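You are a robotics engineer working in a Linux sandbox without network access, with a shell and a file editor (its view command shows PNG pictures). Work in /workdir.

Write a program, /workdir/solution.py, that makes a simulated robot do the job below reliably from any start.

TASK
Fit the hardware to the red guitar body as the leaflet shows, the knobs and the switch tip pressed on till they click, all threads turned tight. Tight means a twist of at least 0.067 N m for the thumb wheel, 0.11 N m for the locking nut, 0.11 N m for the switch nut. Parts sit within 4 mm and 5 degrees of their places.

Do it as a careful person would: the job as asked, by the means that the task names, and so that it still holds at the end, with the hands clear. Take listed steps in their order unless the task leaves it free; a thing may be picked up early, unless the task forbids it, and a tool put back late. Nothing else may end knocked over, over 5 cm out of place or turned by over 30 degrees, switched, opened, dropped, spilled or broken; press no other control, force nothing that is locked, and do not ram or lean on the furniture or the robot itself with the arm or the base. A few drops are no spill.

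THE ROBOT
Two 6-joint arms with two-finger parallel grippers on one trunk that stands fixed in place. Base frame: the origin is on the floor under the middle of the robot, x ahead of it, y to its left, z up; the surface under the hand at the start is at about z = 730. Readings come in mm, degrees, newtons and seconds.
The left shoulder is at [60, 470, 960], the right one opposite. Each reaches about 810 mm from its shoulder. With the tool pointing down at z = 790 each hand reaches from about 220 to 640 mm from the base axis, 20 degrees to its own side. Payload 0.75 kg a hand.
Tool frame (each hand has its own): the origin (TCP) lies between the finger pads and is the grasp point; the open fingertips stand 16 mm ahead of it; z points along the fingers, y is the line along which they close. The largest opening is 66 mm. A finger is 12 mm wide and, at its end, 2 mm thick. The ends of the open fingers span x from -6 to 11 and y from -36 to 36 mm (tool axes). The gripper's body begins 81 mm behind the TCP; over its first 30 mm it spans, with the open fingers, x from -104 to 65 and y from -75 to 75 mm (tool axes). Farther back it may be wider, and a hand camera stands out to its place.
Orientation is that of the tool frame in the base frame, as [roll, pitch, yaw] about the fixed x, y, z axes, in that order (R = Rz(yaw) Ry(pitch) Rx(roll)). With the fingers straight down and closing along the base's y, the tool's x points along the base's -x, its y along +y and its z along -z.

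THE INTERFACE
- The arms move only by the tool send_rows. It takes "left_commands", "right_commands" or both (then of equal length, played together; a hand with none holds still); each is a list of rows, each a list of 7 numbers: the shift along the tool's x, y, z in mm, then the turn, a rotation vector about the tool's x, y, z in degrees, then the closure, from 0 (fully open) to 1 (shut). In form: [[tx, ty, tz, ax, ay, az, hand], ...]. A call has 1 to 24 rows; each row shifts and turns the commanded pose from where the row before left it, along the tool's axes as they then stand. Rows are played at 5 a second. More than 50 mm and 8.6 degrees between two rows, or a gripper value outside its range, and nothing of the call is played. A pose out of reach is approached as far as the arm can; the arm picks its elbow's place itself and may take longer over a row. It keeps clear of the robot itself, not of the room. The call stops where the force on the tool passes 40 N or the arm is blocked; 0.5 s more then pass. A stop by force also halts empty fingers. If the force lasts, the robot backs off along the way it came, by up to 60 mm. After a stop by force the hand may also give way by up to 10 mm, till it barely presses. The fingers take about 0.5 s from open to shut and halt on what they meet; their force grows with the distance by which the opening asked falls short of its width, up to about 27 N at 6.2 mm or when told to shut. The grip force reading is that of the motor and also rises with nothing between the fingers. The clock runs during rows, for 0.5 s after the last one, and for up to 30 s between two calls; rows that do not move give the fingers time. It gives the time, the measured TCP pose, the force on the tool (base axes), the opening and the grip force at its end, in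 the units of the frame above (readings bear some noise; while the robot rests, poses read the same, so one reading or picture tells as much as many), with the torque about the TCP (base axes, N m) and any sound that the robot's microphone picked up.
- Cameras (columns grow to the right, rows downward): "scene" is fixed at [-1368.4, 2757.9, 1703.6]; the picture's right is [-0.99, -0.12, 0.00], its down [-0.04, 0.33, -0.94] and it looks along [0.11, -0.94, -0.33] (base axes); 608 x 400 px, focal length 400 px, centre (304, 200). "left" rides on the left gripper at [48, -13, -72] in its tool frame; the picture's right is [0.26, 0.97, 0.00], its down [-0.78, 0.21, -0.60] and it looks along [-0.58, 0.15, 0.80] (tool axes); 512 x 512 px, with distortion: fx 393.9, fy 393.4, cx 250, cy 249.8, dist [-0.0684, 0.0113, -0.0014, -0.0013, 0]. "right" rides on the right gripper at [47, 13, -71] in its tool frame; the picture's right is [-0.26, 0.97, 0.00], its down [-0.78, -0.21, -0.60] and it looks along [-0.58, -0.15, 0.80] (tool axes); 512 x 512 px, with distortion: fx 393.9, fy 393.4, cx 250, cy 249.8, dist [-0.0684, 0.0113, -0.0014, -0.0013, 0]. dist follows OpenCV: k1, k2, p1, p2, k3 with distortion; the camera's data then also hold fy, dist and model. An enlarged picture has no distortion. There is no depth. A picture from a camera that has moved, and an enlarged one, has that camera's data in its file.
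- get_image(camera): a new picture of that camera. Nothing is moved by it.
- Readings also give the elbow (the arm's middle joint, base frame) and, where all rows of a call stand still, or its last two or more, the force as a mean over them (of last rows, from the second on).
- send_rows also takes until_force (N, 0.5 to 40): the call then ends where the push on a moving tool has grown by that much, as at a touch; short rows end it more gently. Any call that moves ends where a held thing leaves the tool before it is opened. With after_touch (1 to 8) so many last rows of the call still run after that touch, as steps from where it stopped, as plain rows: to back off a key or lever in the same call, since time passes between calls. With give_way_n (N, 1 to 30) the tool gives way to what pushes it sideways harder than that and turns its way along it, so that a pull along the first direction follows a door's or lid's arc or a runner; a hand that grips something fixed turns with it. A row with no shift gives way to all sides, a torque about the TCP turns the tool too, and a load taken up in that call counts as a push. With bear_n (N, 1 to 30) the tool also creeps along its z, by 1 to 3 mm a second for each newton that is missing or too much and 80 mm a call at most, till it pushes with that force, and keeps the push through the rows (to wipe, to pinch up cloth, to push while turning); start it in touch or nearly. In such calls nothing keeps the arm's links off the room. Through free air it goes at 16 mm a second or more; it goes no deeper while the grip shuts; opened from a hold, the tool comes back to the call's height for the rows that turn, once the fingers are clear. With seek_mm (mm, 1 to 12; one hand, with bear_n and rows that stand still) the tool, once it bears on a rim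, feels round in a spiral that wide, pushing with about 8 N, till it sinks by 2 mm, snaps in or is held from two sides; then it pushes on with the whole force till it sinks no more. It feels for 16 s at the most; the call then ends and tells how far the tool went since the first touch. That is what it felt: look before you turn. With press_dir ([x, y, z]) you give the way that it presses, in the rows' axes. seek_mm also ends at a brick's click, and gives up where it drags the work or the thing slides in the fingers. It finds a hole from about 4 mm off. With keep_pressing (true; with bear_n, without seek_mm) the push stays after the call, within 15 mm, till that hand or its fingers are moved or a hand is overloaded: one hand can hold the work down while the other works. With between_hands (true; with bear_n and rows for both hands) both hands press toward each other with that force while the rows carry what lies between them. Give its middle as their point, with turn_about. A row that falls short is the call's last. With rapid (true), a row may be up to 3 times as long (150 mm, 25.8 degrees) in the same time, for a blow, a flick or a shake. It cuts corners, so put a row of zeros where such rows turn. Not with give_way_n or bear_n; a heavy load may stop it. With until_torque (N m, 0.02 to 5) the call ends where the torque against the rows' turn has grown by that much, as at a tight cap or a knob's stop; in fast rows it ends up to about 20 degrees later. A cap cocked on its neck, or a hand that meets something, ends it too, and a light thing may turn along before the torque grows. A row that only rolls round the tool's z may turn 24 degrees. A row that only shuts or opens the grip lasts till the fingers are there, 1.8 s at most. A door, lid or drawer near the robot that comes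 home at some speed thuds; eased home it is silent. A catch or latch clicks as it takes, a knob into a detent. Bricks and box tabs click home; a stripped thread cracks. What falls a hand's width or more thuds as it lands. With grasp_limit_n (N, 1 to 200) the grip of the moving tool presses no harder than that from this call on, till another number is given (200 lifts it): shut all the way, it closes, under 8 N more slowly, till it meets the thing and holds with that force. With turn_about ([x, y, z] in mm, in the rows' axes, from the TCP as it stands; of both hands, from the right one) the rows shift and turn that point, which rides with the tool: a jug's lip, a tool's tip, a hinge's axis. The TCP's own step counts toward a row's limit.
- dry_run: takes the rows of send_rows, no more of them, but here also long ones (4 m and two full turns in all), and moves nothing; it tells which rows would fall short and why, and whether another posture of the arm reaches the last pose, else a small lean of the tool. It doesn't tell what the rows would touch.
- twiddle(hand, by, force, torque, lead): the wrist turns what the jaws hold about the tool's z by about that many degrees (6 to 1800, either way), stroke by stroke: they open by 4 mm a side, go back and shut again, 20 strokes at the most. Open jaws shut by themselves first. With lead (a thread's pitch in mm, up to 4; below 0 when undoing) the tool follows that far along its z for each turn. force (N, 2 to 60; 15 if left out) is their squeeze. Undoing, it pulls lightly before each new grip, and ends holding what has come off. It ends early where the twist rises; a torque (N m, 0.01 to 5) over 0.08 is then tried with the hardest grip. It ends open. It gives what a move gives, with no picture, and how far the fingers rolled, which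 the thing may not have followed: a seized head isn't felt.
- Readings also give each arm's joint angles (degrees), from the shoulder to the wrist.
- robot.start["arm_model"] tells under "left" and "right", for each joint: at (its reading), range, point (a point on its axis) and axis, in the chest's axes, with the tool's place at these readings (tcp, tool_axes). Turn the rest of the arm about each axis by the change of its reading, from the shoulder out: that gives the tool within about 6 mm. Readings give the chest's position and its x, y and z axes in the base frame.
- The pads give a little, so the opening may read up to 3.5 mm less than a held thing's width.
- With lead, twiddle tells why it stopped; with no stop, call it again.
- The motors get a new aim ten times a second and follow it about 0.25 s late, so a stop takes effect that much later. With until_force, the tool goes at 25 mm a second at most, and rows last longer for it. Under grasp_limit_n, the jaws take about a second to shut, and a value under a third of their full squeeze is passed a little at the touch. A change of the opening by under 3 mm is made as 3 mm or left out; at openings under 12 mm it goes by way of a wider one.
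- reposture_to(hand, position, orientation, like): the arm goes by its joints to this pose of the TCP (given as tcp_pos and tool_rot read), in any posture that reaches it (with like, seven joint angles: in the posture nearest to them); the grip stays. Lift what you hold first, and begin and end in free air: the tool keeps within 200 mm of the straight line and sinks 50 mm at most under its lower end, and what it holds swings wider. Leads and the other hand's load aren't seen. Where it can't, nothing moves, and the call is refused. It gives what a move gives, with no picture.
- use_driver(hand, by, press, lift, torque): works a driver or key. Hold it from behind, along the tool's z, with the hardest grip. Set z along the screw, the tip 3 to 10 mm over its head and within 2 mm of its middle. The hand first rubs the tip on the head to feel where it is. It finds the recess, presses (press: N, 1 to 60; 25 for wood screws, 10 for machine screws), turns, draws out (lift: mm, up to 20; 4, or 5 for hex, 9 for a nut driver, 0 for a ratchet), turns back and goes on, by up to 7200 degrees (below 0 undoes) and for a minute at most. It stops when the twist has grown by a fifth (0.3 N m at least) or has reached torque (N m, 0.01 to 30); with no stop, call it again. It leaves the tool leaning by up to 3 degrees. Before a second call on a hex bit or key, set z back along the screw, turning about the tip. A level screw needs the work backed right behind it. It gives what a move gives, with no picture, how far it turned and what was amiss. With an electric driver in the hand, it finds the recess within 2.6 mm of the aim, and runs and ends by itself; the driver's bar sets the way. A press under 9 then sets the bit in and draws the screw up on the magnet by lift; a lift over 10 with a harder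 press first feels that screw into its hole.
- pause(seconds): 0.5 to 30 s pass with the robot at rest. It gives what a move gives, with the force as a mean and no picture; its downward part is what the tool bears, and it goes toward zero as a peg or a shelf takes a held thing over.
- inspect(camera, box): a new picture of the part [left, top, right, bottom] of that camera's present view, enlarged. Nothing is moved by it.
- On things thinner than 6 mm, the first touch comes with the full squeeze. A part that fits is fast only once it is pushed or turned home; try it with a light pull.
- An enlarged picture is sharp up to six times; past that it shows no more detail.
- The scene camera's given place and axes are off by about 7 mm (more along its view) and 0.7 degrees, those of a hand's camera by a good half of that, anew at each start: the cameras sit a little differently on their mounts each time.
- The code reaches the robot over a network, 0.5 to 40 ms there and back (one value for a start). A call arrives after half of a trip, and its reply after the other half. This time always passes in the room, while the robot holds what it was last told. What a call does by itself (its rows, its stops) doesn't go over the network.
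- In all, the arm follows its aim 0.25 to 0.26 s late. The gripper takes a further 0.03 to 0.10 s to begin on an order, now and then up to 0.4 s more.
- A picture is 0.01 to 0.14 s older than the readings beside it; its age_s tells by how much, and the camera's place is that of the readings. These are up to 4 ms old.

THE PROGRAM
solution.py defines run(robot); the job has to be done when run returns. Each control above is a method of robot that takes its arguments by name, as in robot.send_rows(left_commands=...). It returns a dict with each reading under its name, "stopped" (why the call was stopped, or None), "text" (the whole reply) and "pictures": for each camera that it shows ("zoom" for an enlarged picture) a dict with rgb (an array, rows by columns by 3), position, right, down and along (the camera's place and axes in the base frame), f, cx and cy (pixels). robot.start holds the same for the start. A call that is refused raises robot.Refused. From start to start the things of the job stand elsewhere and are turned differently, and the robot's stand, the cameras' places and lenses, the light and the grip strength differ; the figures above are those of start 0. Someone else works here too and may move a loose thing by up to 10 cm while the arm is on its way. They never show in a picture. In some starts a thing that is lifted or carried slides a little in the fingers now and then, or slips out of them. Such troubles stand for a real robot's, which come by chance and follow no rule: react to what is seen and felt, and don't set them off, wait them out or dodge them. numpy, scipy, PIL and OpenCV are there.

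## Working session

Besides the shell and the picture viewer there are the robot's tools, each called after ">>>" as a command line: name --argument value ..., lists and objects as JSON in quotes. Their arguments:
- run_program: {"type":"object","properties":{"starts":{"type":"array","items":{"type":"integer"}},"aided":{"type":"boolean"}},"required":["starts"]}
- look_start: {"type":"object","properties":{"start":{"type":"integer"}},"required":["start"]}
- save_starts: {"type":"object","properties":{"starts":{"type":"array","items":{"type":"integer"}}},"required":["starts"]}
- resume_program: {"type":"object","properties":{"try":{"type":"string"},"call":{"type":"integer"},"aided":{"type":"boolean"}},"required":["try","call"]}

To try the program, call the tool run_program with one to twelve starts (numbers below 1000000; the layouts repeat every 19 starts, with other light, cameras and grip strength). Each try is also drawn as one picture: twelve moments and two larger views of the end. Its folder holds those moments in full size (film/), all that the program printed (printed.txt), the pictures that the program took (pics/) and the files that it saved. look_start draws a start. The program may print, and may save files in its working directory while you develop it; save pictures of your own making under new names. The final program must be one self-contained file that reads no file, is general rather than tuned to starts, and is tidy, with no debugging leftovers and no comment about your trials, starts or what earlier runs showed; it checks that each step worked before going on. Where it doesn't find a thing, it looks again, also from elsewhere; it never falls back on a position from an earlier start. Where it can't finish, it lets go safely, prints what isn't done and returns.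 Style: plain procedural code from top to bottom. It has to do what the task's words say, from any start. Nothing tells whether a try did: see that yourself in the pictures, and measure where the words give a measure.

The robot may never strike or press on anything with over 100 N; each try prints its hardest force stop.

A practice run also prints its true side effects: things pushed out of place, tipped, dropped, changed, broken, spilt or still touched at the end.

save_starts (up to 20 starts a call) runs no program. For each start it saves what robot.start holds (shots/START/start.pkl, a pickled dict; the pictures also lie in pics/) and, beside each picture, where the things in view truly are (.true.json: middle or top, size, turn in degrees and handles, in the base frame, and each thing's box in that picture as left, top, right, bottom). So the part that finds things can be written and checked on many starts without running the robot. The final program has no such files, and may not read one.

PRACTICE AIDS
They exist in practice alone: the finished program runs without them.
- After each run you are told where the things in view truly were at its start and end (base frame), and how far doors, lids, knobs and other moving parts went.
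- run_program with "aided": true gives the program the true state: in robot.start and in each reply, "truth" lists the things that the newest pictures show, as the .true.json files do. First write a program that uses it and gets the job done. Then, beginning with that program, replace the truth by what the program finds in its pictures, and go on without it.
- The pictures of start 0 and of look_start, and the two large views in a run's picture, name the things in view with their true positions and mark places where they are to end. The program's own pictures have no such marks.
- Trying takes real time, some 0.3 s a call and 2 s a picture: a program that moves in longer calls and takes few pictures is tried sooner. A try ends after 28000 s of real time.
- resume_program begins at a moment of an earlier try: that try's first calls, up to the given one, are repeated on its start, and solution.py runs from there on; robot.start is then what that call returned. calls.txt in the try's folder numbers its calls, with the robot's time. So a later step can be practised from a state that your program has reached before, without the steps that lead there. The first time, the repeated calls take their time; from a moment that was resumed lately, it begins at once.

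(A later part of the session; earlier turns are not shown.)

```bash
cd /workdir/dev; cat src/c_arm.py src/e_body.py
```

```text
# ------------------------------------------------------------------ arm model

# How far the readings may be off (degrees): five joint zeros, three sags, and the tool's own axes.
ERROR_SPREAD = np.array([0.6, 0.8, 0.8, 0.6, 0.8, 0.5, 0.5, 0.5, 0.3, 0.3, 4.0])
STIFFNESS = np.array([5.0, 5, 5, 2, 2, 2])  # of the joints, in N m per degree


def chain(hand, joints):
    """Tool pose, Jacobian (base axes, per degree) and axis points for six joint angles."""
    model = ARMS[hand]["model"]
    pose, axes, points = frame(np.eye(3), WORLD["chest"]), [], []
    for i, angle in zip((0, 1, 3, 4, 5, 6), joints):
        axis, point = np.array(model["axis"][i]) / norm(model["axis"][i]), np.array(model["point"][i])
        axes.append(pose[:3, :3] @ axis)
        points.append(apply(pose, point))
        turn = spin(axis * (angle - model["at"][i]))
        pose = pose @ frame(turn, point - turn @ point)
    pose = pose @ frame(np.array(model["tool_axes"]).T, model["tcp"])
    axes, points = np.array(axes), np.array(points)
    return pose, np.hstack([axes, np.radians(np.cross(axes, pose[:3, 3] - points))]).T, points


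def read_joints(hand):
    return np.array(WORLD["reply"][hand + "_joint angles"])[[0, 1, 3, 4, 5, 6]]


def read_pose(hand):
    reply = WORLD["reply"]
    rotation = Rotation.from_euler("xyz", reply[hand + "_tool_rot"], degrees=True).as_matrix()
    return frame(rotation, reply[hand + "_tcp_pos"])


def joints_for(hand, pose, near=None):
    joints = read_joints(hand) if near is None else near
    for _ in range(16):
        at, jacobian, _ = chain(hand, joints)
        miss = (difference(at, pose).reshape(2, 3) @ at[:3, :3].T).ravel()
        step = np.linalg.solve(jacobian.T @ jacobian + 0.01 * np.eye(6), jacobian.T @ miss)
        joints = joints + step * min(1, 20 / (np.abs(step).max() + 1e-9))
        if np.abs(step).max() < 0.005:
            break
    return joints


def error_basis(hand, joints):
    """What each of the arm's first eight errors does to the tool, in the tool's axes."""
    pose, jacobian, points = chain(hand, joints)
    jacobian = np.kron(np.eye(2), pose[:3, :3].T) @ jacobian
    out = norm(np.vstack([points, pose[:3, 3]])[:, :2] - SHOULDER[hand], axis=1)
    levers = [(out[4] - out[1]) / 500, (out[4] - out[2]) / 300, (out[6] - out[4]) / 200]
    return np.hstack([jacobian[:, :5], jacobian[:, [1, 2, 4]] * levers])


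def correction(basis, errors):
    return nudge(np.eye(4), basis @ errors[:8]) @ frame(spin(errors[8:]), np.zeros(3))


def tool_pose(hand):
    """Where the tool truly is, as far as the pictures have shown."""
    return read_pose(hand) @ correction(error_basis(hand, read_joints(hand)), ARMS[hand]["errors"])


def as_read(hand, pose):
    """The reading at which the tool truly stands at the pose."""
    read, joints = pose, None
    for _ in range(3):
        joints = joints_for(hand, read, joints)
        read = pose @ inv(correction(error_basis(hand, joints), ARMS[hand]["errors"]))
    return read


def stretch(hand, pose):
    """Distance from the shoulder to the wrist; the arm is straight at 606."""
    return norm(apply(pose, [0, 0, -200]) - [*SHOULDER[hand], 960])


def within_reach(hand, pose, most=592.0):
    while stretch(hand, pose) > most:
        inward = SHOULDER[hand] - apply(pose, [0, 0, -200])[:2]
        pose = shifted(pose, [*(2 * inward / norm(inward)), 0])
    return pose


def past_wall(pose):
    """How far the gripper would come nearer to the wall on the right than it may."""
    return max(0, WALL_Y - apply(pose, GRIPPER_CORNERS)[:, 1].min())


def outward(hand, point):
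    """The yaw that points from the shoulder to the point."""
    d = np.asarray(point)[:2] - SHOULDER[hand]
    return np.degrees(np.arctan2(d[1], d[0]))


def facing(hand, point):
    """The yaw for an upright tool: outward, but near the robot straight ahead, where the gripper is slimmest."""
    return outward(hand, point) * np.interp(point[0], [245, 280], [0, 1])


# ------------------------------------------------------------------ moving

def gripping(hand, part):
    return -3.5 < WORLD["reply"][hand + "_opening"] - KINDS[part["kind"]]["size"][1] < 1.5


def send(**arguments):
    """Sends rows and takes note of clicks and of parts that have left the fingers."""
    reply = WORLD["reply"] = WORLD["robot"].send_rows(**arguments)
    WORLD["clicks"] += any(sound in str(reply.get("heard")) for sound in ("snap", "click"))
    for hand, arm in ARMS.items():
        if arm["holds"] and not gripping(hand, arm["holds"]):
            arm["holds"]["pose"] = tool_pose(hand) @ arm["holds"]["in_tool"]
            arm["holds"] = None
    return reply


def forget_aim(hand):
    """After a stop the robot's command is the pose that it has come to."""
    ARMS[hand].update(aim=read_pose(hand), lag=np.zeros(6))


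def line(start, end, step=40.0, turn=7.5):
    d = difference(start, end)
    count = max(1, int(np.ceil(max(norm(d[3:]) / step, norm(d[:3]) / turn))))
    return [nudge(start, d * i / count) for i in range(1, count + 1)]


def play(paths, **options):
    """Sends paths of equal length, one for each hand; tells whether they ran to their end."""
    for first in range(0, len(next(iter(paths.values()))), 24):
        commands = {}
        for hand, path in paths.items():
            arm, rows = ARMS[hand], []
            for pose in path[first:first + 24]:
                d = difference(arm["aim"], pose).round(6)
                rows.append([*map(float, d[3:]), *map(float, d[:3]), float(1 - arm["opening"] / FULL_OPENING)])
                arm["aim"] = pose
            commands[hand + "_commands"] = rows
        reply = send(**commands, **options)
        if reply["stopped"] or any("out of reach" in key for key in reply):
            for hand in paths:
                forget_aim(hand)
            return False
    return True


def friction(hand, pose):
    """By how many degrees each joint's friction holds it back."""
    out = norm(pose[:2, 3] - SHOULDER[hand])
    return np.array([0.12, np.interp(out, [300, 480], [0.55, 0.78]), 0.35, 0.08, 0.18, 0.05])


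def glide(hand, poses, step=40.0, free=True, **options):
    """Takes the tool in straight lines through true poses, with each joint's aim leading by its friction.

    Tells whether it came through without being held up.  A move through free air also teaches
    the steady part of the joints' lag.
    """
    arm, path = ARMS[hand], [read_pose(hand)]
    for pose in poses:
        path += line(path[-1], as_read(hand, pose), step)
    joints = joints_for(hand, path[0])
    way = np.clip((joints_for(hand, arm["aim"]) - joints - arm["lag"]) / friction(hand, path[0]), -1, 1)
    aims = [arm["aim"]]
    for pose in path[1:]:
        before, joints = joints, joints_for(hand, pose, joints)
        way = np.clip(way + (joints - before) / 0.02, -1, 1)
        lead = arm["lag"] + way * friction(hand, pose)
        for at in ([before, joints] if len(aims) == 1 else [joints]):
            aims += line(aims[-1], chain(hand, at + lead)[0], 49, 8.4)
    done = play({hand: aims[1:] + aims[-1:]}, **options) and WORLD["reply"][hand + "_wrist_force"][2] < 9
    if done and free:
        gain = np.interp(norm((path[-1] - read_pose(hand))[:3, 3]), [1.2, 3], [0.3, 1])
        arm["lag"] = arm["lag"] + gain * (joints - joints_for(hand, read_pose(hand)))
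        if norm((arm["aim"] - read_pose(hand))[:3, 3]) > 32:
            forget_aim(hand)
            return False
    return done


def set_opening(hand, opening, **options):
    ARMS[hand]["opening"] = float(np.clip(opening, 0, FULL_OPENING))
    play({hand: [ARMS[hand]["aim"]]}, **options)


def lower(hand, pose, before=(), rise=24.0, **options):
    """Comes down on a pose, always in the same way, so that the joints' friction acts alike.

    With the wrist at the shoulder's height the elbow would stand still, so there it comes in at a slant.
    """
    yaw = outward(hand, pose[:3, 3])
    slant = np.interp(apply(pose, [0, 0, -200])[2], [970, 1030], [0.3, 0]) * unit(yaw) + [0, 0, 1]
    top = shifted(pose, rise * slant + 4 * unit(yaw + 90))
    way = [top, *(shifted(pose, share * rise * slant) for share in (0.65, 0.35, 0.15, 0.04))]
    return glide(hand, [*before, *(within_reach(hand, p, 601) for p in way), pose], **options)


def settle(hand, pose, tolerance, strokes=8):
    """Repeats the down stroke until the tool rests on the pose; asks for less as it goes."""
    for stroke in range(strokes):
        if not lower(hand, pose):
            return False
        miss = difference(pose, tool_pose(hand))
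        allowed = tolerance * (1 + 0.15 * stroke)
        if norm(miss[3:5]) < allowed and abs(miss[5]) < 0.6 + allowed and norm(miss[:3]) < 1.5:
            return True
    return False


def travel(hand, pose, height=865.0):
    """Goes up, across and down to a pose."""
    here = tool_pose(hand)
    way = []
    if norm(here[:2, 3] - pose[:2, 3]) > 30 or norm(difference(here, pose)[:3]) > 10:
        way = [within_reach(hand, raised(p, max(0, height - p[2, 3])), 598) for p in (here, raised(pose, 24))]
    return lower(hand, pose, way)


def rise(hand, height):
    """Lifts the tool straight up, gently at first."""
    here = tool_pose(hand)
    heights = [h for h in (1.5, 4, 8, 14, 22) if h < height] + [height]
    return glide(hand, [within_reach(hand, raised(here, h), 602) for h in heights], 20, free=height > 10)


def ease(hand, share=1.0):
    """Takes that share of the load off the joints where they stand."""
    arm = ARMS[hand]
    load = joints_for(hand, arm["aim"]) - joints_for(hand, read_pose(hand)) - arm["lag"]
    return play({hand: line(arm["aim"], chain(hand, joints_for(hand, arm["aim"]) - share * load)[0])})


def roll(hand, angle, rate=23.0, **options):
    """Turns the tool about its own z and nothing else."""
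    count = int(np.ceil(abs(angle) / rate)) or 1
    aim = ARMS[hand]["aim"]
    return play({hand: [aim @ level(0, 0, 0, angle * i / count) for i in range(1, count + 1)]}, **options)


def park(hand):
    pose = pointing([290, 330 if hand == "left" else -350, 930], 0)
    if norm((tool_pose(hand) - pose)[:3, 3]) > 40:
        travel(hand, pose)


# ------------------------------------------------------------------ looking

def cover(view, points):
    """Masks out the convex thing with these corners."""
    ahead = (points - view["camera"][:3, 3]) @ view["camera"][:3, 2] > 3
    pixels = np.int32(np.clip(project(view, view["camera"], points[ahead]), -5000, 5000))
    hull = cv2.convexHull(pixels)
    cv2.fillConvexPoly(view["mask"], hull, 1)
    cv2.polylines(view["mask"], [hull], True, 1, 6)


def look(hand, fingers_too=False):
    arm = ARMS[hand]
    picture = WORLD["robot"].get_image(camera=hand)["pictures"][hand]
    view = {key: picture[key] for key in ("f", "fy", "cx", "cy", "dist")}
    view.update(hand=hand, read=read_pose(hand), basis=error_basis(hand, read_joints(hand)),
                tool=tool_pose(hand), opening=WORLD["reply"][hand + "_opening"],
                image=cv2.GaussianBlur(np.float32(picture["rgb"]), (0, 0), 0.8),
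                mask=np.zeros((512, 512), np.uint8))
    view["camera"] = view["tool"] @ arm["mount"]
    if not fingers_too:
        for side in (-1, 1):
            cover(view, apply(view["tool"], finger_corners(view["opening"], side)))
    return view


def find_fingers(view):
    """The pose of the true camera mount's error, from the fingers' edges."""
    mount = ARMS[view["hand"]]["mount"]
    rows = moved(finger_edges(mount[:3, 3], view["opening"]), inv(mount))
    view = {**view, "camera": np.eye(4)}
    normals = edge_normals(view, np.eye(4), rows)[1]
    light = np.log(view["image"].max(-1) + 15)
    shifts = np.mgrid[-12:13, -12:13, -27:28:3].reshape(3, -1).T
    pixels = project(view, np.eye(4), rows[:, :3] + shifts[:, None])
    score = sum(np.clip(sample(light, pixels + gap * normals) - sample(light, pixels - gap * normals), 0, 0.7)
                for gap in (3, 6)).mean(1)
    guess = frame(np.eye(3), shifts[score.argmax()])
    return fit(view, lambda eye: rows, guess, [0.3, 0.3, 0.3, 20, 20, 20], (9, 6, 4, 3, 2, 2))


def calibrate_camera(hand):
    """Finds where the camera sits on the hand; tells whether the fingers were seen well."""
    information, pull, good = np.diag([11.0, 11, 11, 0.01, 0.01, 0.01]), np.zeros(6), 0
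    for x, y in ((290, 330 if hand == "left" else 450), (260, 540), (380, 400)):
        travel(hand, pointing([x, np.copysign(y, SHOULDER[hand][1]), 940], 0))
        for opening in (34, 48, 66):
            set_opening(hand, opening)
            found = find_fingers(look(hand, fingers_too=True))
            if found["share"] > 0.7:
                information = information + found["information"]
                pull += (found["information"] + np.diag([11.0, 11, 11, 0, 0, 0])) @ difference(np.eye(4), found["pose"])
                good += 1
        if good >= 2:
            ARMS[hand]["mount"] = ARMS[hand]["mount"] @ inv(nudge(np.eye(4), np.linalg.solve(information, pull)))
            return True
    return False


def calibrate_arms():
    """Fits the arms' errors and the big things' poses to all that has been seen of them."""
    sightings, stands = WORLD["sightings"], WORLD["stands"]
    count = len(ERROR_SPREAD)

    def unpack(x):
        errors = dict(zip(HANDS, x[:2 * count].reshape(2, count)))
        return errors, [nudge(s["pose"], d) for s, d in zip(stands, x[2 * count:].reshape(-1, 6))]

    def misses(x):
        errors, poses = unpack(x)
        out = [errors[hand] / ERROR_SPREAD for hand in HANDS]
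        for stand, pose in zip(stands, poses):
            out.append([*(pose[:2, 2] / np.radians(stand["tilt"])), (pose[2, 3] - stand["z"]) / (5 * stand["tilt"])])
        for s in sightings:
            seen = s["read"] @ correction(s["basis"], errors[s["hand"]]) @ s["in_tool"]
            out.append(s["weight"] @ difference(seen, poses[s["stand"]]))
        return np.concatenate(out)

    start = np.r_[ARMS["left"]["errors"], ARMS["right"]["errors"], np.zeros(6 * len(stands))]
    errors, poses = unpack(least_squares(misses, start, loss="soft_l1", f_scale=2, max_nfev=8).x)
    for hand in HANDS:
        ARMS[hand]["errors"] = errors[hand]
    for stand, pose in zip(stands, poses):
        stand["pose"] = pose


def stand_of(thing):
    return thing["pose"] if thing["stand"] is None else WORLD["stands"][thing["stand"]]["pose"]


def note_sighting(view, name, found, doubt):
    """Files a good view of the body or the board; a thing that has moved beyond doubt begins a new stand."""
    thing = WORLD[name]
    earlier = sum(sighting["hand"] == view["hand"] for sighting in WORLD["sightings"])
    if thing["stand"] is None or norm(difference(thing["pose"], found["pose"])[2:5] * [2, 1, 1]) > max(80 / 2 ** earlier, doubt):
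        thing["stand"] = len(WORLD["stands"])
        WORLD["stands"].append({"pose": found["pose"], "z": thing["z"], "tilt": thing["tilt"]})
    scatter = inv(found["information"] + 1e-4 * np.eye(6)) + np.diag([0.05] * 3 + [0.25] * 3) ** 2
    WORLD["sightings"].append({"hand": view["hand"], "read": view["read"], "basis": view["basis"],
                               "in_tool": inv(view["tool"]) @ found["pose"], "stand": thing["stand"],
                               "weight": np.linalg.cholesky(inv(scatter)).T})
    other = WORLD["board" if name == "body" else "body"]
    before = stand_of(other)
    calibrate_arms()
    thing["pose"], other["pose"] = stand_of(thing), stand_of(other) @ inv(before) @ other["pose"]


def viewpoint(hand, point, distance, yaw, lean=0.0):
    """A tool pose from which the point lies between the open fingers in the picture."""
    camera, ray = np.array([47, 0, -71]), np.array([-0.42, 0, 0.91])
    pose = pointing(point, yaw, lean) @ frame(np.eye(3), -camera - distance * ray)
    return within_reach(hand, shifted(pose, [0, past_wall(pose), 0]), 585)


# ------------------------------------------------------------------ drawing the body within reach

STATION, STATION_HEADING = np.array([360.0, -52.0, BODY_Z]), 10.0
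NEAREST_X = 195.0  # the robot's front beam ends at 175
FRICTION_CENTRE, FRICTION_RADIUS = np.array([0, -20, 0]), 110.0

# Where the shut fingers can catch the body, how far they dip under that edge, and its radius:
# the bridge cavity's wall and its corner, a post and a stud.
CATCHES = [((-43, -35, 0), 9.5, 0), ((-39, -60, 0), 9.5, 0), ((-37, 0, 20), 13, 2.5), ((-41, 46, 23), 16, 3)]


def hook(hand, edge, dip, yaw):
    """The pose and lean with which the shut fingers pull at an edge, leaning no more than the reach asks."""
    for lean in range(-8, 46):
        tip = edge + dip * (np.tan(np.radians(lean + 11)) * unit(yaw) - [0, 0, 1])
        pose = pointing(tip, yaw, lean, FINGER_END) @ level(-8.3, 0, 0)
        if stretch(hand, pose) < 585:
            break
    return pose, lean


def pull_body(hand, catch, goal):
    """Hooks the fingers behind an edge of the body and slides it toward the goal.

    The arm gives way under the body's friction, sideways most of all, so the aim leads the tool.
    """
    body, arm, (edge, dip, radius) = WORLD["body"], ARMS[hand], catch
    start, end = (apply(levelled(pose, body["pose"][2, 3]), edge) for pose in (body["pose"], goal))
    way = (end - start) / norm(end - start)
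    yaw = np.clip(np.degrees(np.arctan2(-way[1], -way[0])), 8, 80)
    start, end = start + radius * unit(yaw), end + radius * unit(yaw)
    entry, last = hook(hand, start + 8 * unit(yaw), dip, yaw)[0], hook(hand, end, dip, yaw)[0]
    park(OTHER[hand])
    arm["opening"] = 0
    travel(hand, raised(entry, 45))
    settle(hand, raised(entry, dip + 6), 1.5)
    lower(hand, entry, rise=dip + 6)
    slack = joints_for(hand, arm["aim"]) - joints_for(hand, read_pose(hand))

    def aim_at(pose):
        return chain(hand, joints_for(hand, as_read(hand, pose)) + slack)[0]

    count, lead = max(int(norm(end - start) / 20) + 1, 3), np.zeros(3)
    for i in range(count + 6):
        pose, lean = hook(hand, start + (end - start) * min(i / count, 1), dip, yaw)
        side = unit(outward(hand, pose[:3, 3]) + 90)
        give = 2e-4 * norm(pose[:2, 3] - SHOULDER[hand]) ** 2 * (way @ side) * side
        give[2] = -0.45 * (lean + 8)
        ahead = (lead + give) * min(1, 62 / norm(lead + give)) * (i > 0)
        if not play({hand: line(arm["aim"], aim_at(shifted(pose, ahead)), 7)}) or (last - tool_pose(hand))[:3, 3] @ way < 4:
            break
        lead += 0.5 * (pose - tool_pose(hand))[:3, 3] * (i > 0)
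    body["pose"], body["stand"] = shifted(goal, (tool_pose(hand) - last)[:3, 3]), None
    clear = aim_at(shifted(tool_pose(hand), 8 * unit(yaw) + [0, 0, 4]))
    play({hand: line(arm["aim"], clear, 20) + line(clear, within_reach(hand, raised(clear, 80), 600), 20)})


def after_pull(catch, way):
    """Where a pull at the catch is likely to leave the body, held clear of the robot."""
    pose = levelled(WORLD["body"]["pose"], BODY_Z)
    lever = pose[:3, :3] @ (catch[0] - FRICTION_CENTRE)
    pose = shifted(pose, way) @ level(0, 0, 0, np.degrees(np.cross(lever, way)[2] / FRICTION_RADIUS ** 2))
    return shifted(pose, [max(0, NEAREST_X - apply(pose, body_outline()[:, :3])[:, 0].min()), 0, 0])


def draw_body_near():
    """Slides the body to where the right hand stands upright over every thread; tells whether it is there.

    The first pull keeps to the middle, so that the long horn stays clear of the parts board.
    The later ones are short, each at the catch that best steers the body.
    """
    body = WORLD["body"]
    body["tilt"] = 1.5
    for attempt in range(8):
        farthest = max(stretch("right", pointing(apply(body["pose"], [*spot, 30]), 0)) for spot in STUDS + POTS)
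        if farthest < 582 + 2 * attempt:
            return True
        way = (STATION - body["pose"][:3, 3]) * [1, 1, 0]
        if way[0] < -150:
            catch, goal = CATCHES[0], level(455, 0, BODY_Z)
        else:
            way = np.minimum(way, [0, -8, 0]) / np.ceil(norm(way) / 55)
            square_on = -way @ unit(heading(body["pose"])) > 0.93 * norm(way)
            catch, goal = min(((catch, after_pull(catch, way)) for catch in CATCHES[not square_on:]),
                              key=lambda plan: abs(heading(plan[1]) - STATION_HEADING))
        pull_body("right", catch, goal)
        if not find_again("right", "body"):
            break
    return False
```

```bash
cd /workdir/dev; cat src/a_core.py; cat build.sh ed.py summ.py
```

```text
"""Fits the hardware to the red guitar body in the order of the leaflet.

Poses are 4 x 4 matrices in mm.  A thing's frame has its origin under its middle and x along
its length; the body's frame lies on its top, between the bridge posts, with y toward the tail.
"""
import cv2
import numpy as np
from scipy.optimize import least_squares
from scipy.spatial.transform import Rotation

inv = np.linalg.inv
norm = np.linalg.norm

HANDS = ("left", "right")
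OTHER = {"left": "right", "right": "left"}
SHOULDER = {"left": np.array([60.0, 470.0]), "right": np.array([60.0, -470.0])}
FULL_OPENING = 66.0
FINGER_END = 15.6
BENCH_Z, BOARD_Z, BODY_Z = 730.0, 739.0, 778.0
WALL_Y = -650.0
GRIPPER_CORNERS = [(x, y, -96) for x in (-104, 65) for y in (-75, 75)]


# ------------------------------------------------------------------ poses

def spin(vector):
    return Rotation.from_rotvec(vector, degrees=True).as_matrix()


def frame(rotation, place):
    pose = np.eye(4)
    pose[:3, :3], pose[:3, 3] = rotation, place
    return pose


def level(x, y, z, yaw=0.0):
    return frame(spin([0, 0, yaw]), [x, y, z])


def nudge(pose, step):
    """The pose after a turn (degrees) and a shift (mm) in its own axes."""
    return pose @ frame(spin(step[:3]), step[3:])


def difference(a, b):
    """The step that nudges a onto b."""
    d = inv(a) @ b
    return np.r_[Rotation.from_matrix(d[:3, :3]).as_rotvec(degrees=True), d[:3, 3]]


def shifted(pose, offset):
    return frame(pose[:3, :3], pose[:3, 3] + offset)


def raised(pose, height):
    return shifted(pose, [0, 0, height])


def apply(pose, points):
    return np.asarray(points, float) @ pose[:3, :3].T + pose[:3, 3]


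def heading(pose):
    return np.degrees(np.arctan2(pose[1, 0], pose[0, 0]))


def levelled(pose, z):
    return level(*pose[:2, 3], z, heading(pose))


def unit(angle):
    return np.array([np.cos(np.radians(angle)), np.sin(np.radians(angle)), 0])


def wrap(angle, period=360.0):
    return (angle + period / 2) % period - period / 2


def pointing(point, yaw, lean=0.0, depth=0.0):
    """Tool pose with the spot `depth` ahead of the TCP at `point`.

    The fingers point down and lean toward `yaw`; the camera is on the other side.
    """
    rotation = spin([0, 0, yaw]) @ spin([0, -lean, 0]) @ np.diag([-1.0, 1.0, -1.0])
    return frame(rotation, np.asarray(point, float) - depth * rotation[:, 2])


# ------------------------------------------------------------------ edge models
# A model is a table with one row for each edge point: place, tangent, outward direction and the
# colour by which the inside exceeds the outside (zero where any contrast will do).

ANY = np.zeros(3)
BRIGHT = np.array([1.0, 1.0, 1.0]) / 3
PALE = np.array([0.0, 0.5, 0.5])
RED = np.array([1.0, 0.0, 0.0])
BLUE = np.array([0.0, 0.0, 1.0])


def edge_rows(points, tangent, outward, colour):
    return np.hstack([np.broadcast_to(v, points.shape) for v in (points, tangent, outward, colour)])


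def circle(x, y, z, radius, colour, count=24):
    a = (np.arange(count) + 0.5) * 2 * np.pi / count
    out = np.c_[np.cos(a), np.sin(a), 0 * a]
    return edge_rows([x, y, z] + radius * out, np.cross([0, 0, 1], out), out, colour)


def segment(a, b, outward, colour, count):
    a, b = np.asarray(a, float), np.asarray(b, float)
    t = (np.arange(count)[:, None] + 0.5) / count
    return edge_rows(a + t * (b - a), (b - a) / norm(b - a), np.asarray(outward, float), colour)


def polygon(corners, z, colour, pitch):
    """Edges of a level polygon whose corners run anticlockwise."""
    corners = np.c_[corners, np.full(len(corners), z)]
    sides = np.roll(corners, -1, 0) - corners
    return np.vstack([segment(a, a + d, np.array([d[1], -d[0], 0]) / norm(d), colour,
                              max(2, int(norm(d) / pitch))) for a, d in zip(corners, sides)])


def rectangle(half_x, half_y, z, colour, pitch=3.0, y=0.0, corner=0.0):
    rows = polygon([[-half_x, y - half_y], [half_x, y - half_y], [half_x, y + half_y],
                    [-half_x, y + half_y]], z, colour, pitch)
    return rows[(np.abs(rows[:, 0]) < half_x - corner) | (np.abs(rows[:, 1] - y) < half_y - corner)
                | (corner == 0)]


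def flanks(eye, x, y, radius, low, high, colour, count):
    """The two sides of an upright cylinder as the eye sees them."""
    toward = eye[:2] - [x, y]
    swing = np.arccos(min(radius / norm(toward), 1.0))
    rows = []
    for a in np.arctan2(toward[1], toward[0]) + np.array([-swing, swing]):
        out = np.array([np.cos(a), np.sin(a), 0])
        foot = [x, y, 0] + radius * out
        rows.append(segment(foot + [0, 0, low], foot + [0, 0, high], out, colour, count))
    return np.vstack(rows)


def clear_of(rows, eye, x, y, radius, low, high):
    """The rows that neither hide behind an upright cylinder nor stand in front of it."""
    ray = rows[:, :3] - eye
    fall = np.minimum(ray[:, 2], -1e-6)
    start = eye[:2] - [x, y]
    t = -(ray[:, :2] @ start) / np.maximum((ray[:, :2] ** 2).sum(1), 1e-9)
    t = np.clip(t, (high - eye[2]) / fall, (low - eye[2]) / fall)
    return rows[norm(start + t[:, None] * ray[:, :2], axis=1) > radius]


def far_side(rows, eye, least=0.0):
    """The rows whose outside faces away from the eye."""
    away = rows[:, :2] - eye[:2]
    return rows[(rows[:, 6:8] * away).sum(1) > least * norm(away, axis=1)]


def moved(rows, pose):
    ways = (rows[:, 3:9].reshape(-1, 3) @ pose[:3, :3].T).reshape(-1, 6)
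    return np.hstack([apply(pose, rows[:, :3]), ways, rows[:, 9:]])


def hollow(rows):
    """The same edges around a hole."""
    return rows * np.repeat([1, 1, -1, 1], 3)


def skyline(rows, eye, low):
    """The outline of an upright prism: its top edge behind, its lower edge in front."""
    rows = rows.copy()
    rows[(rows[:, 6:8] * (eye[:2] - rows[:, :2])).sum(1) > 0, 2] = low
    return rows


def turned_outline(eye, profile, colour):
    """The outline of a convex round thing, given as (radius, height) pairs."""
    points = np.vstack([circle(0, 0, z, radius, colour, 36)[:, :3] for radius, z in profile])
    cast = (points[:, :2] - eye[:2]) / (eye[2] - points[:, 2:])
    ring = points[cv2.convexHull(np.float32(cast), returnPoints=False)[:, 0]]
    middle = points.mean(0)
    return np.vstack([segment(a, b, (a + b) / 2 - middle, colour, int(norm(b - a) / 1.5) + 1)
                      for a, b in zip(ring, np.roll(ring, -1, 0))])


# ------------------------------------------------------------------ finding models in pictures

def project(view, camera, points):
    """Pixels of the points for a camera pose given in the points' frame."""
    p = (points - camera[:3, 3]) @ camera[:3, :3]
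    depth = np.maximum(p[..., 2], 1e-3)
    x, y = p[..., 0] / depth, p[..., 1] / depth
    k1, k2, p1, p2, k3 = view["dist"]
    r2 = np.minimum(x * x + y * y, 2.0)
    k = 1 + r2 * (k1 + r2 * (k2 + r2 * k3))
    u = x * k + 2 * p1 * x * y + p2 * (r2 + 2 * x * x)
    v = y * k + p1 * (r2 + 2 * y * y) + 2 * p2 * x * y
    return np.stack([view["cx"] + view["f"] * u, view["cy"] + view["fy"] * v], -1)


def in_sight(view, camera, points):
    p = (points - camera[:3, 3]) @ camera[:3, :3]
    pixels = project(view, camera, points)
    ok = (np.abs(p[..., :2]).max(-1) < p[..., 2]) & (pixels > 4).all(-1) & (pixels < 507).all(-1)
    at = np.clip(pixels, 0, 511).astype(int)
    return ok & (view["mask"][at[..., 1], at[..., 0]] == 0)


def sample(image, pixels):
    pixels = np.clip(pixels, -1e4, 1e4).astype(np.float32)
    return cv2.remap(image, pixels[..., 0], pixels[..., 1], cv2.INTER_LINEAR,
                     borderMode=cv2.BORDER_REPLICATE)


def edge_normals(view, camera, rows):
    pixels = project(view, camera, rows[:, :3])
    along = project(view, camera, rows[:, :3] + 0.1 * rows[:, 3:6]) - pixels
    out = project(view, camera, rows[:, :3] + 0.1 * rows[:, 6:9]) - pixels
    normals = along[:, ::-1] * [1, -1] / (norm(along, axis=1)[:, None] + 1e-12)
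    return pixels, normals * np.where((normals * out).sum(1) < 0, -1, 1)[:, None]


def nearest_edges(view, rows, pixels, normals, reach):
    """For each row the offset along its normal to the best edge, and whether there is one."""
    steps = np.arange(-reach - 1, reach + 1.01, 0.5)
    profile = sample(view["image"], pixels[:, None] + steps[None, :, None] * normals[:, None])
    fall = profile[:, :-2] - profile[:, 2:]
    colour = rows[:, None, 9:]
    fall = np.where(colour.any(-1), (fall * colour).sum(-1), np.sqrt((fall ** 2).mean(-1)))
    steps, middle = steps[2:-2], fall[:, 1:-1]
    peaks = (middle >= fall[:, :-2]) & (middle > fall[:, 2:]) & (middle > 3.0)
    merit = np.where(peaks, middle * np.exp(-0.5 * (steps / reach) ** 2), 0)
    i, j = np.arange(len(rows)), merit.argmax(1)
    a, b, c = fall[i, j], fall[i, j + 1], fall[i, j + 2]
    offsets = steps[j] + 0.5 * np.clip(0.5 * (a - c) / np.minimum(a - 2 * b + c, -1e-6), -1, 1)
    return offsets, merit[i, j] > 0


def fit(view, model, guess, spread, reaches=(7, 5, 3, 2, 2)):
    """Moves a model onto the picture's edges; `spread` is how far off the guess may be.

    Gives the pose, its information matrix, the count of rows in sight and the share that match.
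    """
    pose, prior = guess, np.diag(1 / np.asarray(spread, float) ** 2)
    for reach in reaches:
        camera = inv(pose) @ view["camera"]
        rows = model(camera[:3, 3])
        rows = rows[in_sight(view, camera, rows[:, :3])]
        if len(rows) < 6:
            return {"pose": guess, "information": np.zeros((6, 6)), "count": 0, "share": 0.0}
        pixels, normals = edge_normals(view, camera, rows)
        offsets, found = nearest_edges(view, rows, pixels, normals, reach)
        goals = pixels + offsets[:, None] * normals

        def misses(at):
            return ((project(view, inv(at) @ view["camera"], rows[:, :3]) - goals) * normals).sum(1)

        for _ in range(3):
            miss = misses(pose)
            slope = np.array([misses(nudge(pose, 0.01 * e)) - miss for e in np.eye(6)]).T / 0.01
            weight = found / (1 + (miss / (0.3 * reach)) ** 2)
            information = (slope.T * weight) @ slope
            pull = slope.T @ (weight * miss) + prior @ difference(guess, pose)
            pose = nudge(pose, -np.linalg.solve(information + prior, pull))
    share = np.mean(found & (np.abs(misses(pose)) < 1.2))
    return {"pose": pose, "information": information, "count": len(rows), "share": share}


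def scan(view, rows, around, reach, turns, cell, keep=1):
    """Slides and turns a flat model over the plane of `around`; gives the best (score, pose)s."""
    height = np.median(rows[:, 2])
    margin = int(norm(rows[:, :2], axis=1).max() / cell) + 2
    span = int(reach / cell)
    ticks = np.arange(-span - margin, span + margin + 0.6, 0.5) * cell - cell / 4
    grid = np.stack([*np.meshgrid(ticks, ticks, indexing="ij"), np.full([len(ticks)] * 2, height)], -1)
    camera = inv(around) @ view["camera"]
    blur = max(0.3, 0.3 * cell * view["f"] / norm(camera[:3, 3]))
    top = sample(cv2.GaussianBlur(view["image"], (0, 0), blur), project(view, camera, grid))
    size = (len(ticks) // 2,) * 2
    top = cv2.GaussianBlur(cv2.resize(top, size, interpolation=cv2.INTER_AREA), (0, 0), 0.6)
    seen = cv2.resize(np.float32(in_sight(view, camera, grid)), size, interpolation=cv2.INTER_AREA)
    seen = cv2.erode(np.float32(seen > 0.99), np.ones((3, 3)))
    slope = [cv2.Sobel(top, -1, 0, 1) / 8, cv2.Sobel(top, -1, 1, 0) / 8]
    scale = seen / (np.sqrt((slope[0] ** 2 + slope[1] ** 2).mean(-1)) + 4)
    maps, best = {}, []
    for turn in turns:
        turned = spin([0, 0, turn])[:2, :2]
        cells = np.round(rows[:, :2] @ turned.T / cell).astype(int) + margin
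        ways = np.round((np.degrees(np.arctan2(rows[:, 7], rows[:, 6])) + turn) / 15).astype(int) % 24
        score = np.zeros((2 * span + 1,) * 2, np.float32)
        for (i, j), way, colour in zip(cells, ways, rows[:, 9:]):
            key = (way, *colour)
            if key not in maps:
                a = np.radians(15 * way)
                fall = -(slope[0] * np.cos(a) + slope[1] * np.sin(a))
                across = np.sqrt(((slope[1] * np.cos(a) - slope[0] * np.sin(a)) ** 2).mean(-1))
                fall = fall @ colour if colour.any() else np.sqrt((fall ** 2).mean(-1))
                maps[key] = np.float32((fall - 0.7 * across) * scale)
            score += maps[key][i:i + 2 * span + 1, j:j + 2 * span + 1]
        for _ in range(keep):
            i, j = np.unravel_index(score.argmax(), score.shape)
            best.append((score[i, j] / len(rows), (i - span) * cell, (j - span) * cell, turn))
            cv2.circle(score, (int(j), int(i)), int(8 / cell), -1e6, -1)
    chosen = []
    for found in sorted(best, reverse=True):
        if all(np.hypot(found[1] - c[1], found[2] - c[2]) > 8 for c in chosen):
            chosen.append(found)
    return [(score, around @ level(x, y, 0, turn)) for score, x, y, turn in chosen[:keep]]
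#!/bin/bash
# build.sh [experiment.py [checkpoint.pkl]] ; with "final" the plain program
cd /workdir/dev
if [ "$1" = final ]; then cat src/[a-y]_*.py > ../solution.py; exit; fi
cat src/[a-z]_*.py > ../solution.py
if [ -n "$2" ]; then python3 -c "
import base64,sys,pickle,zlib;b=open('$2','rb').read();print('BLOB=__import__(\"zlib\").decompress(__import__(\"base64\").b64decode(\"'+base64.b64encode(zlib.compress(b)).decode()+'\"))');print('call',pickle.loads(b)[3],file=sys.stderr)" >> ../solution.py; fi
cat $1 >> ../solution.py
python3 -m pyflakes ../solution.py 2>/dev/null | grep -v "redefin\|imported but"; python3 -m py_compile ../solution.py
def sub(f,a,b,n=1):
    f='/workdir/dev/src/'+f; s=open(f).read(); assert s.count(a)>=1,(f,a); open(f,'w').write(s.replace(a,b) if n==0 else s.replace(a,b,n))
def fn(f,name,new):
    """replace a whole top-level function"""
    import re
    f='/workdir/dev/src/'+f; s=open(f).read(); m=re.search(r'^def %s\(.*?(?=\n\n\n|\Z)'%name,s,re.S|re.M); assert m,name
    tail='\n' if m.end()==len(s) else ''
    open(f,'w').write(s[:m.start()]+new.strip('\n')+tail+s[m.end():])
import sys,glob,re
short={'thumb wheel':'whl','bridge':'brg','tailpiece':'tail','locking nut':'lnut','open-coil pickup':'opu','covered pickup':'cpu','switch washer':'wsh','pickup ring':'ring','switch nut':'snut','volume knob':'vol','tone knob':'tone','switch tip':'tip'}
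for d in sorted(glob.glob('../runs/%s*'%sys.argv[1])):
    out=[]; ev=[]; i=0
    for l in open(d+'/dev.txt'):
        if l.startswith('== checkpoint i'): i=int(l.split()[2][1:])
        if l.startswith('!'):
            n=l.split()[0][1:]
            t='F' if 'passed its limit' in l else 'B' if 'blocked' in l else 'SLIP' if 'left the tool' in l else 'R' if 'out of reach' in l else None
            m=re.search(r"'heard': '([^']*)'",l)
            if m and m.group(1)!='snap': t=(t or '')+'<'+m.group(1)+'>'
            if t is None and not m and 'head pan' not in l: t='?'
            if t: ev.append(t+n)
        m=re.match(r'= (\w+) (.*?) ?-> (\w+) calls (\d+)-(\d+)',l)
        if m:
            f,a,r,c0,c1=m.groups()
            if f=='install':
                if ev or r!='True': out.append('%d:%s%s[%s]'%(i,short[a],'' if r=='True' else ' FAIL',' '.join(ev[:16])+(' +%d'%(len(ev)-16) if len(ev)>16 else '')))
                ev=[]
            elif f=='draw_body_near' and r=='True':
                if ev: out.append('prep[%s]'%' '.join(ev))
                ev=[]
            elif r=='False' or (f=='find_again' and 'checkpoint' and i>0) or f=='press_from_above' or (f=='find_part' and i not in (2,3,6,7)): ev.append('%s%s%s'%({'find_again':'again','press_from_above':'press','find_part':'find'}.get(f,f),'-' if r=='False' else '+',c1))
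    print(d[8:],' '.join(out),ev or '')
```

```bash
cd /workdir/dev; python3 summ.py 050; python3 summ.py 053; grep -h "get_image" ../runs/05[03]*/dev.txt | head -3; grep -h "heard" ../runs/05[03]*/dev.txt | grep -c get_image; grep -h "heard" ../runs/05[03]*/dev.txt | grep -o "'heard': '[^']*'" | sort | uniq -c
```

```text
050_start0 2:brg[pick-258 pick-268] 
050_start1 12:vol[press+955] 
050_start10  
050_start11 6:opu[seat-765] 10:ring[seat-1047 again+1052] 
050_start12 6:opu[pick-666] 16:tip FAIL[press+1237 press+1249 fasten-1249 find-1259] 
050_start14 3:tail[pick-377] 5:lnut[pick-554 again+556 find+558] 16:tip FAIL[press+1208 press+1221 fasten-1221 find+1231 press+1280 press+1299 fasten-1299 find+1309 pick-1312 find+1322 press+1378 press+1392 fasten-1392 find-1402] 
050_start15 14:tone[press+1077] ['R1189']
050_start17 3:tail[seat-464] 5:lnut[pick-624 again+626 find+628] 12:vol[pick-1074 again+1076 find+1078] 
050_start18 0:whl[pick-103 find+107] 6:opu[seat-918] 
050_start2 3:tail[pick-329 SLIP346 put_down-346] 
050_start3  
050_start6  
053_start12 4:lnut[SLIP542 pull_tight-629 fasten-632 find+634 F645 seat-645 find+647 F661 R662 again+663 seat-664 find+666] 5:lnut FAIL[pick-742 again+744 find+746 pick-749 again+751 find+753 pick-756 again+758 find+760 pick-763 again+765 find+767 pick-770 again+772 find+774 pick-777 +25] 
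053_start14 2:brg FAIL[SLIP291 pick-292 find-302] 
053_start18 prep[B52] 0:whl[pick-117 find+121] 12:vol[F959 pick-960 again+962 find+964 F967 pick-968 again+970 find+972] 
053_start19 3:tail[R316 pick-317 R323 pick-324 R330 pick-331] 4:lnut FAIL[run_down-485 fasten-488 find+499 SLIP508 pick-509 find+511 SLIP522 seat-522 find+524 SLIP536 seat-536 find+546 SLIP557 seat-557 find+561 SLIP572 +23] 
053_start20 5:lnut FAIL[pick-491 again+493 find+497 run_down-607 fasten-610 find+613 pick-619 find+621 pick-625 find+627 seat-724 seat-846 seat-969 seat-1087 seat-1207 seat-1321 +4] 
053_start23 16:tip FAIL[press+1248 press+1259 fasten-1259 pick-1264 find-1274] 
053_start24 6:opu[SLIP675 seat-675] 12:vol[F964 pick-965 again+967 find+969 pick-978 find+980] 
053_start26 prep[B56] 3:tail[pick-330] 
053_start27 5:lnut FAIL[pick-500 again+502 find+504 SLIP516 seat-516 find+520 SLIP531 seat-531 find+533 SLIP542 pick-543 find+545 SLIP558 pick-559 find+561 SLIP570 +25] 
053_start28  
053_start32  
053_start35 7:cpu[pick-710] 
0
     92 'heard': 'snap'
```

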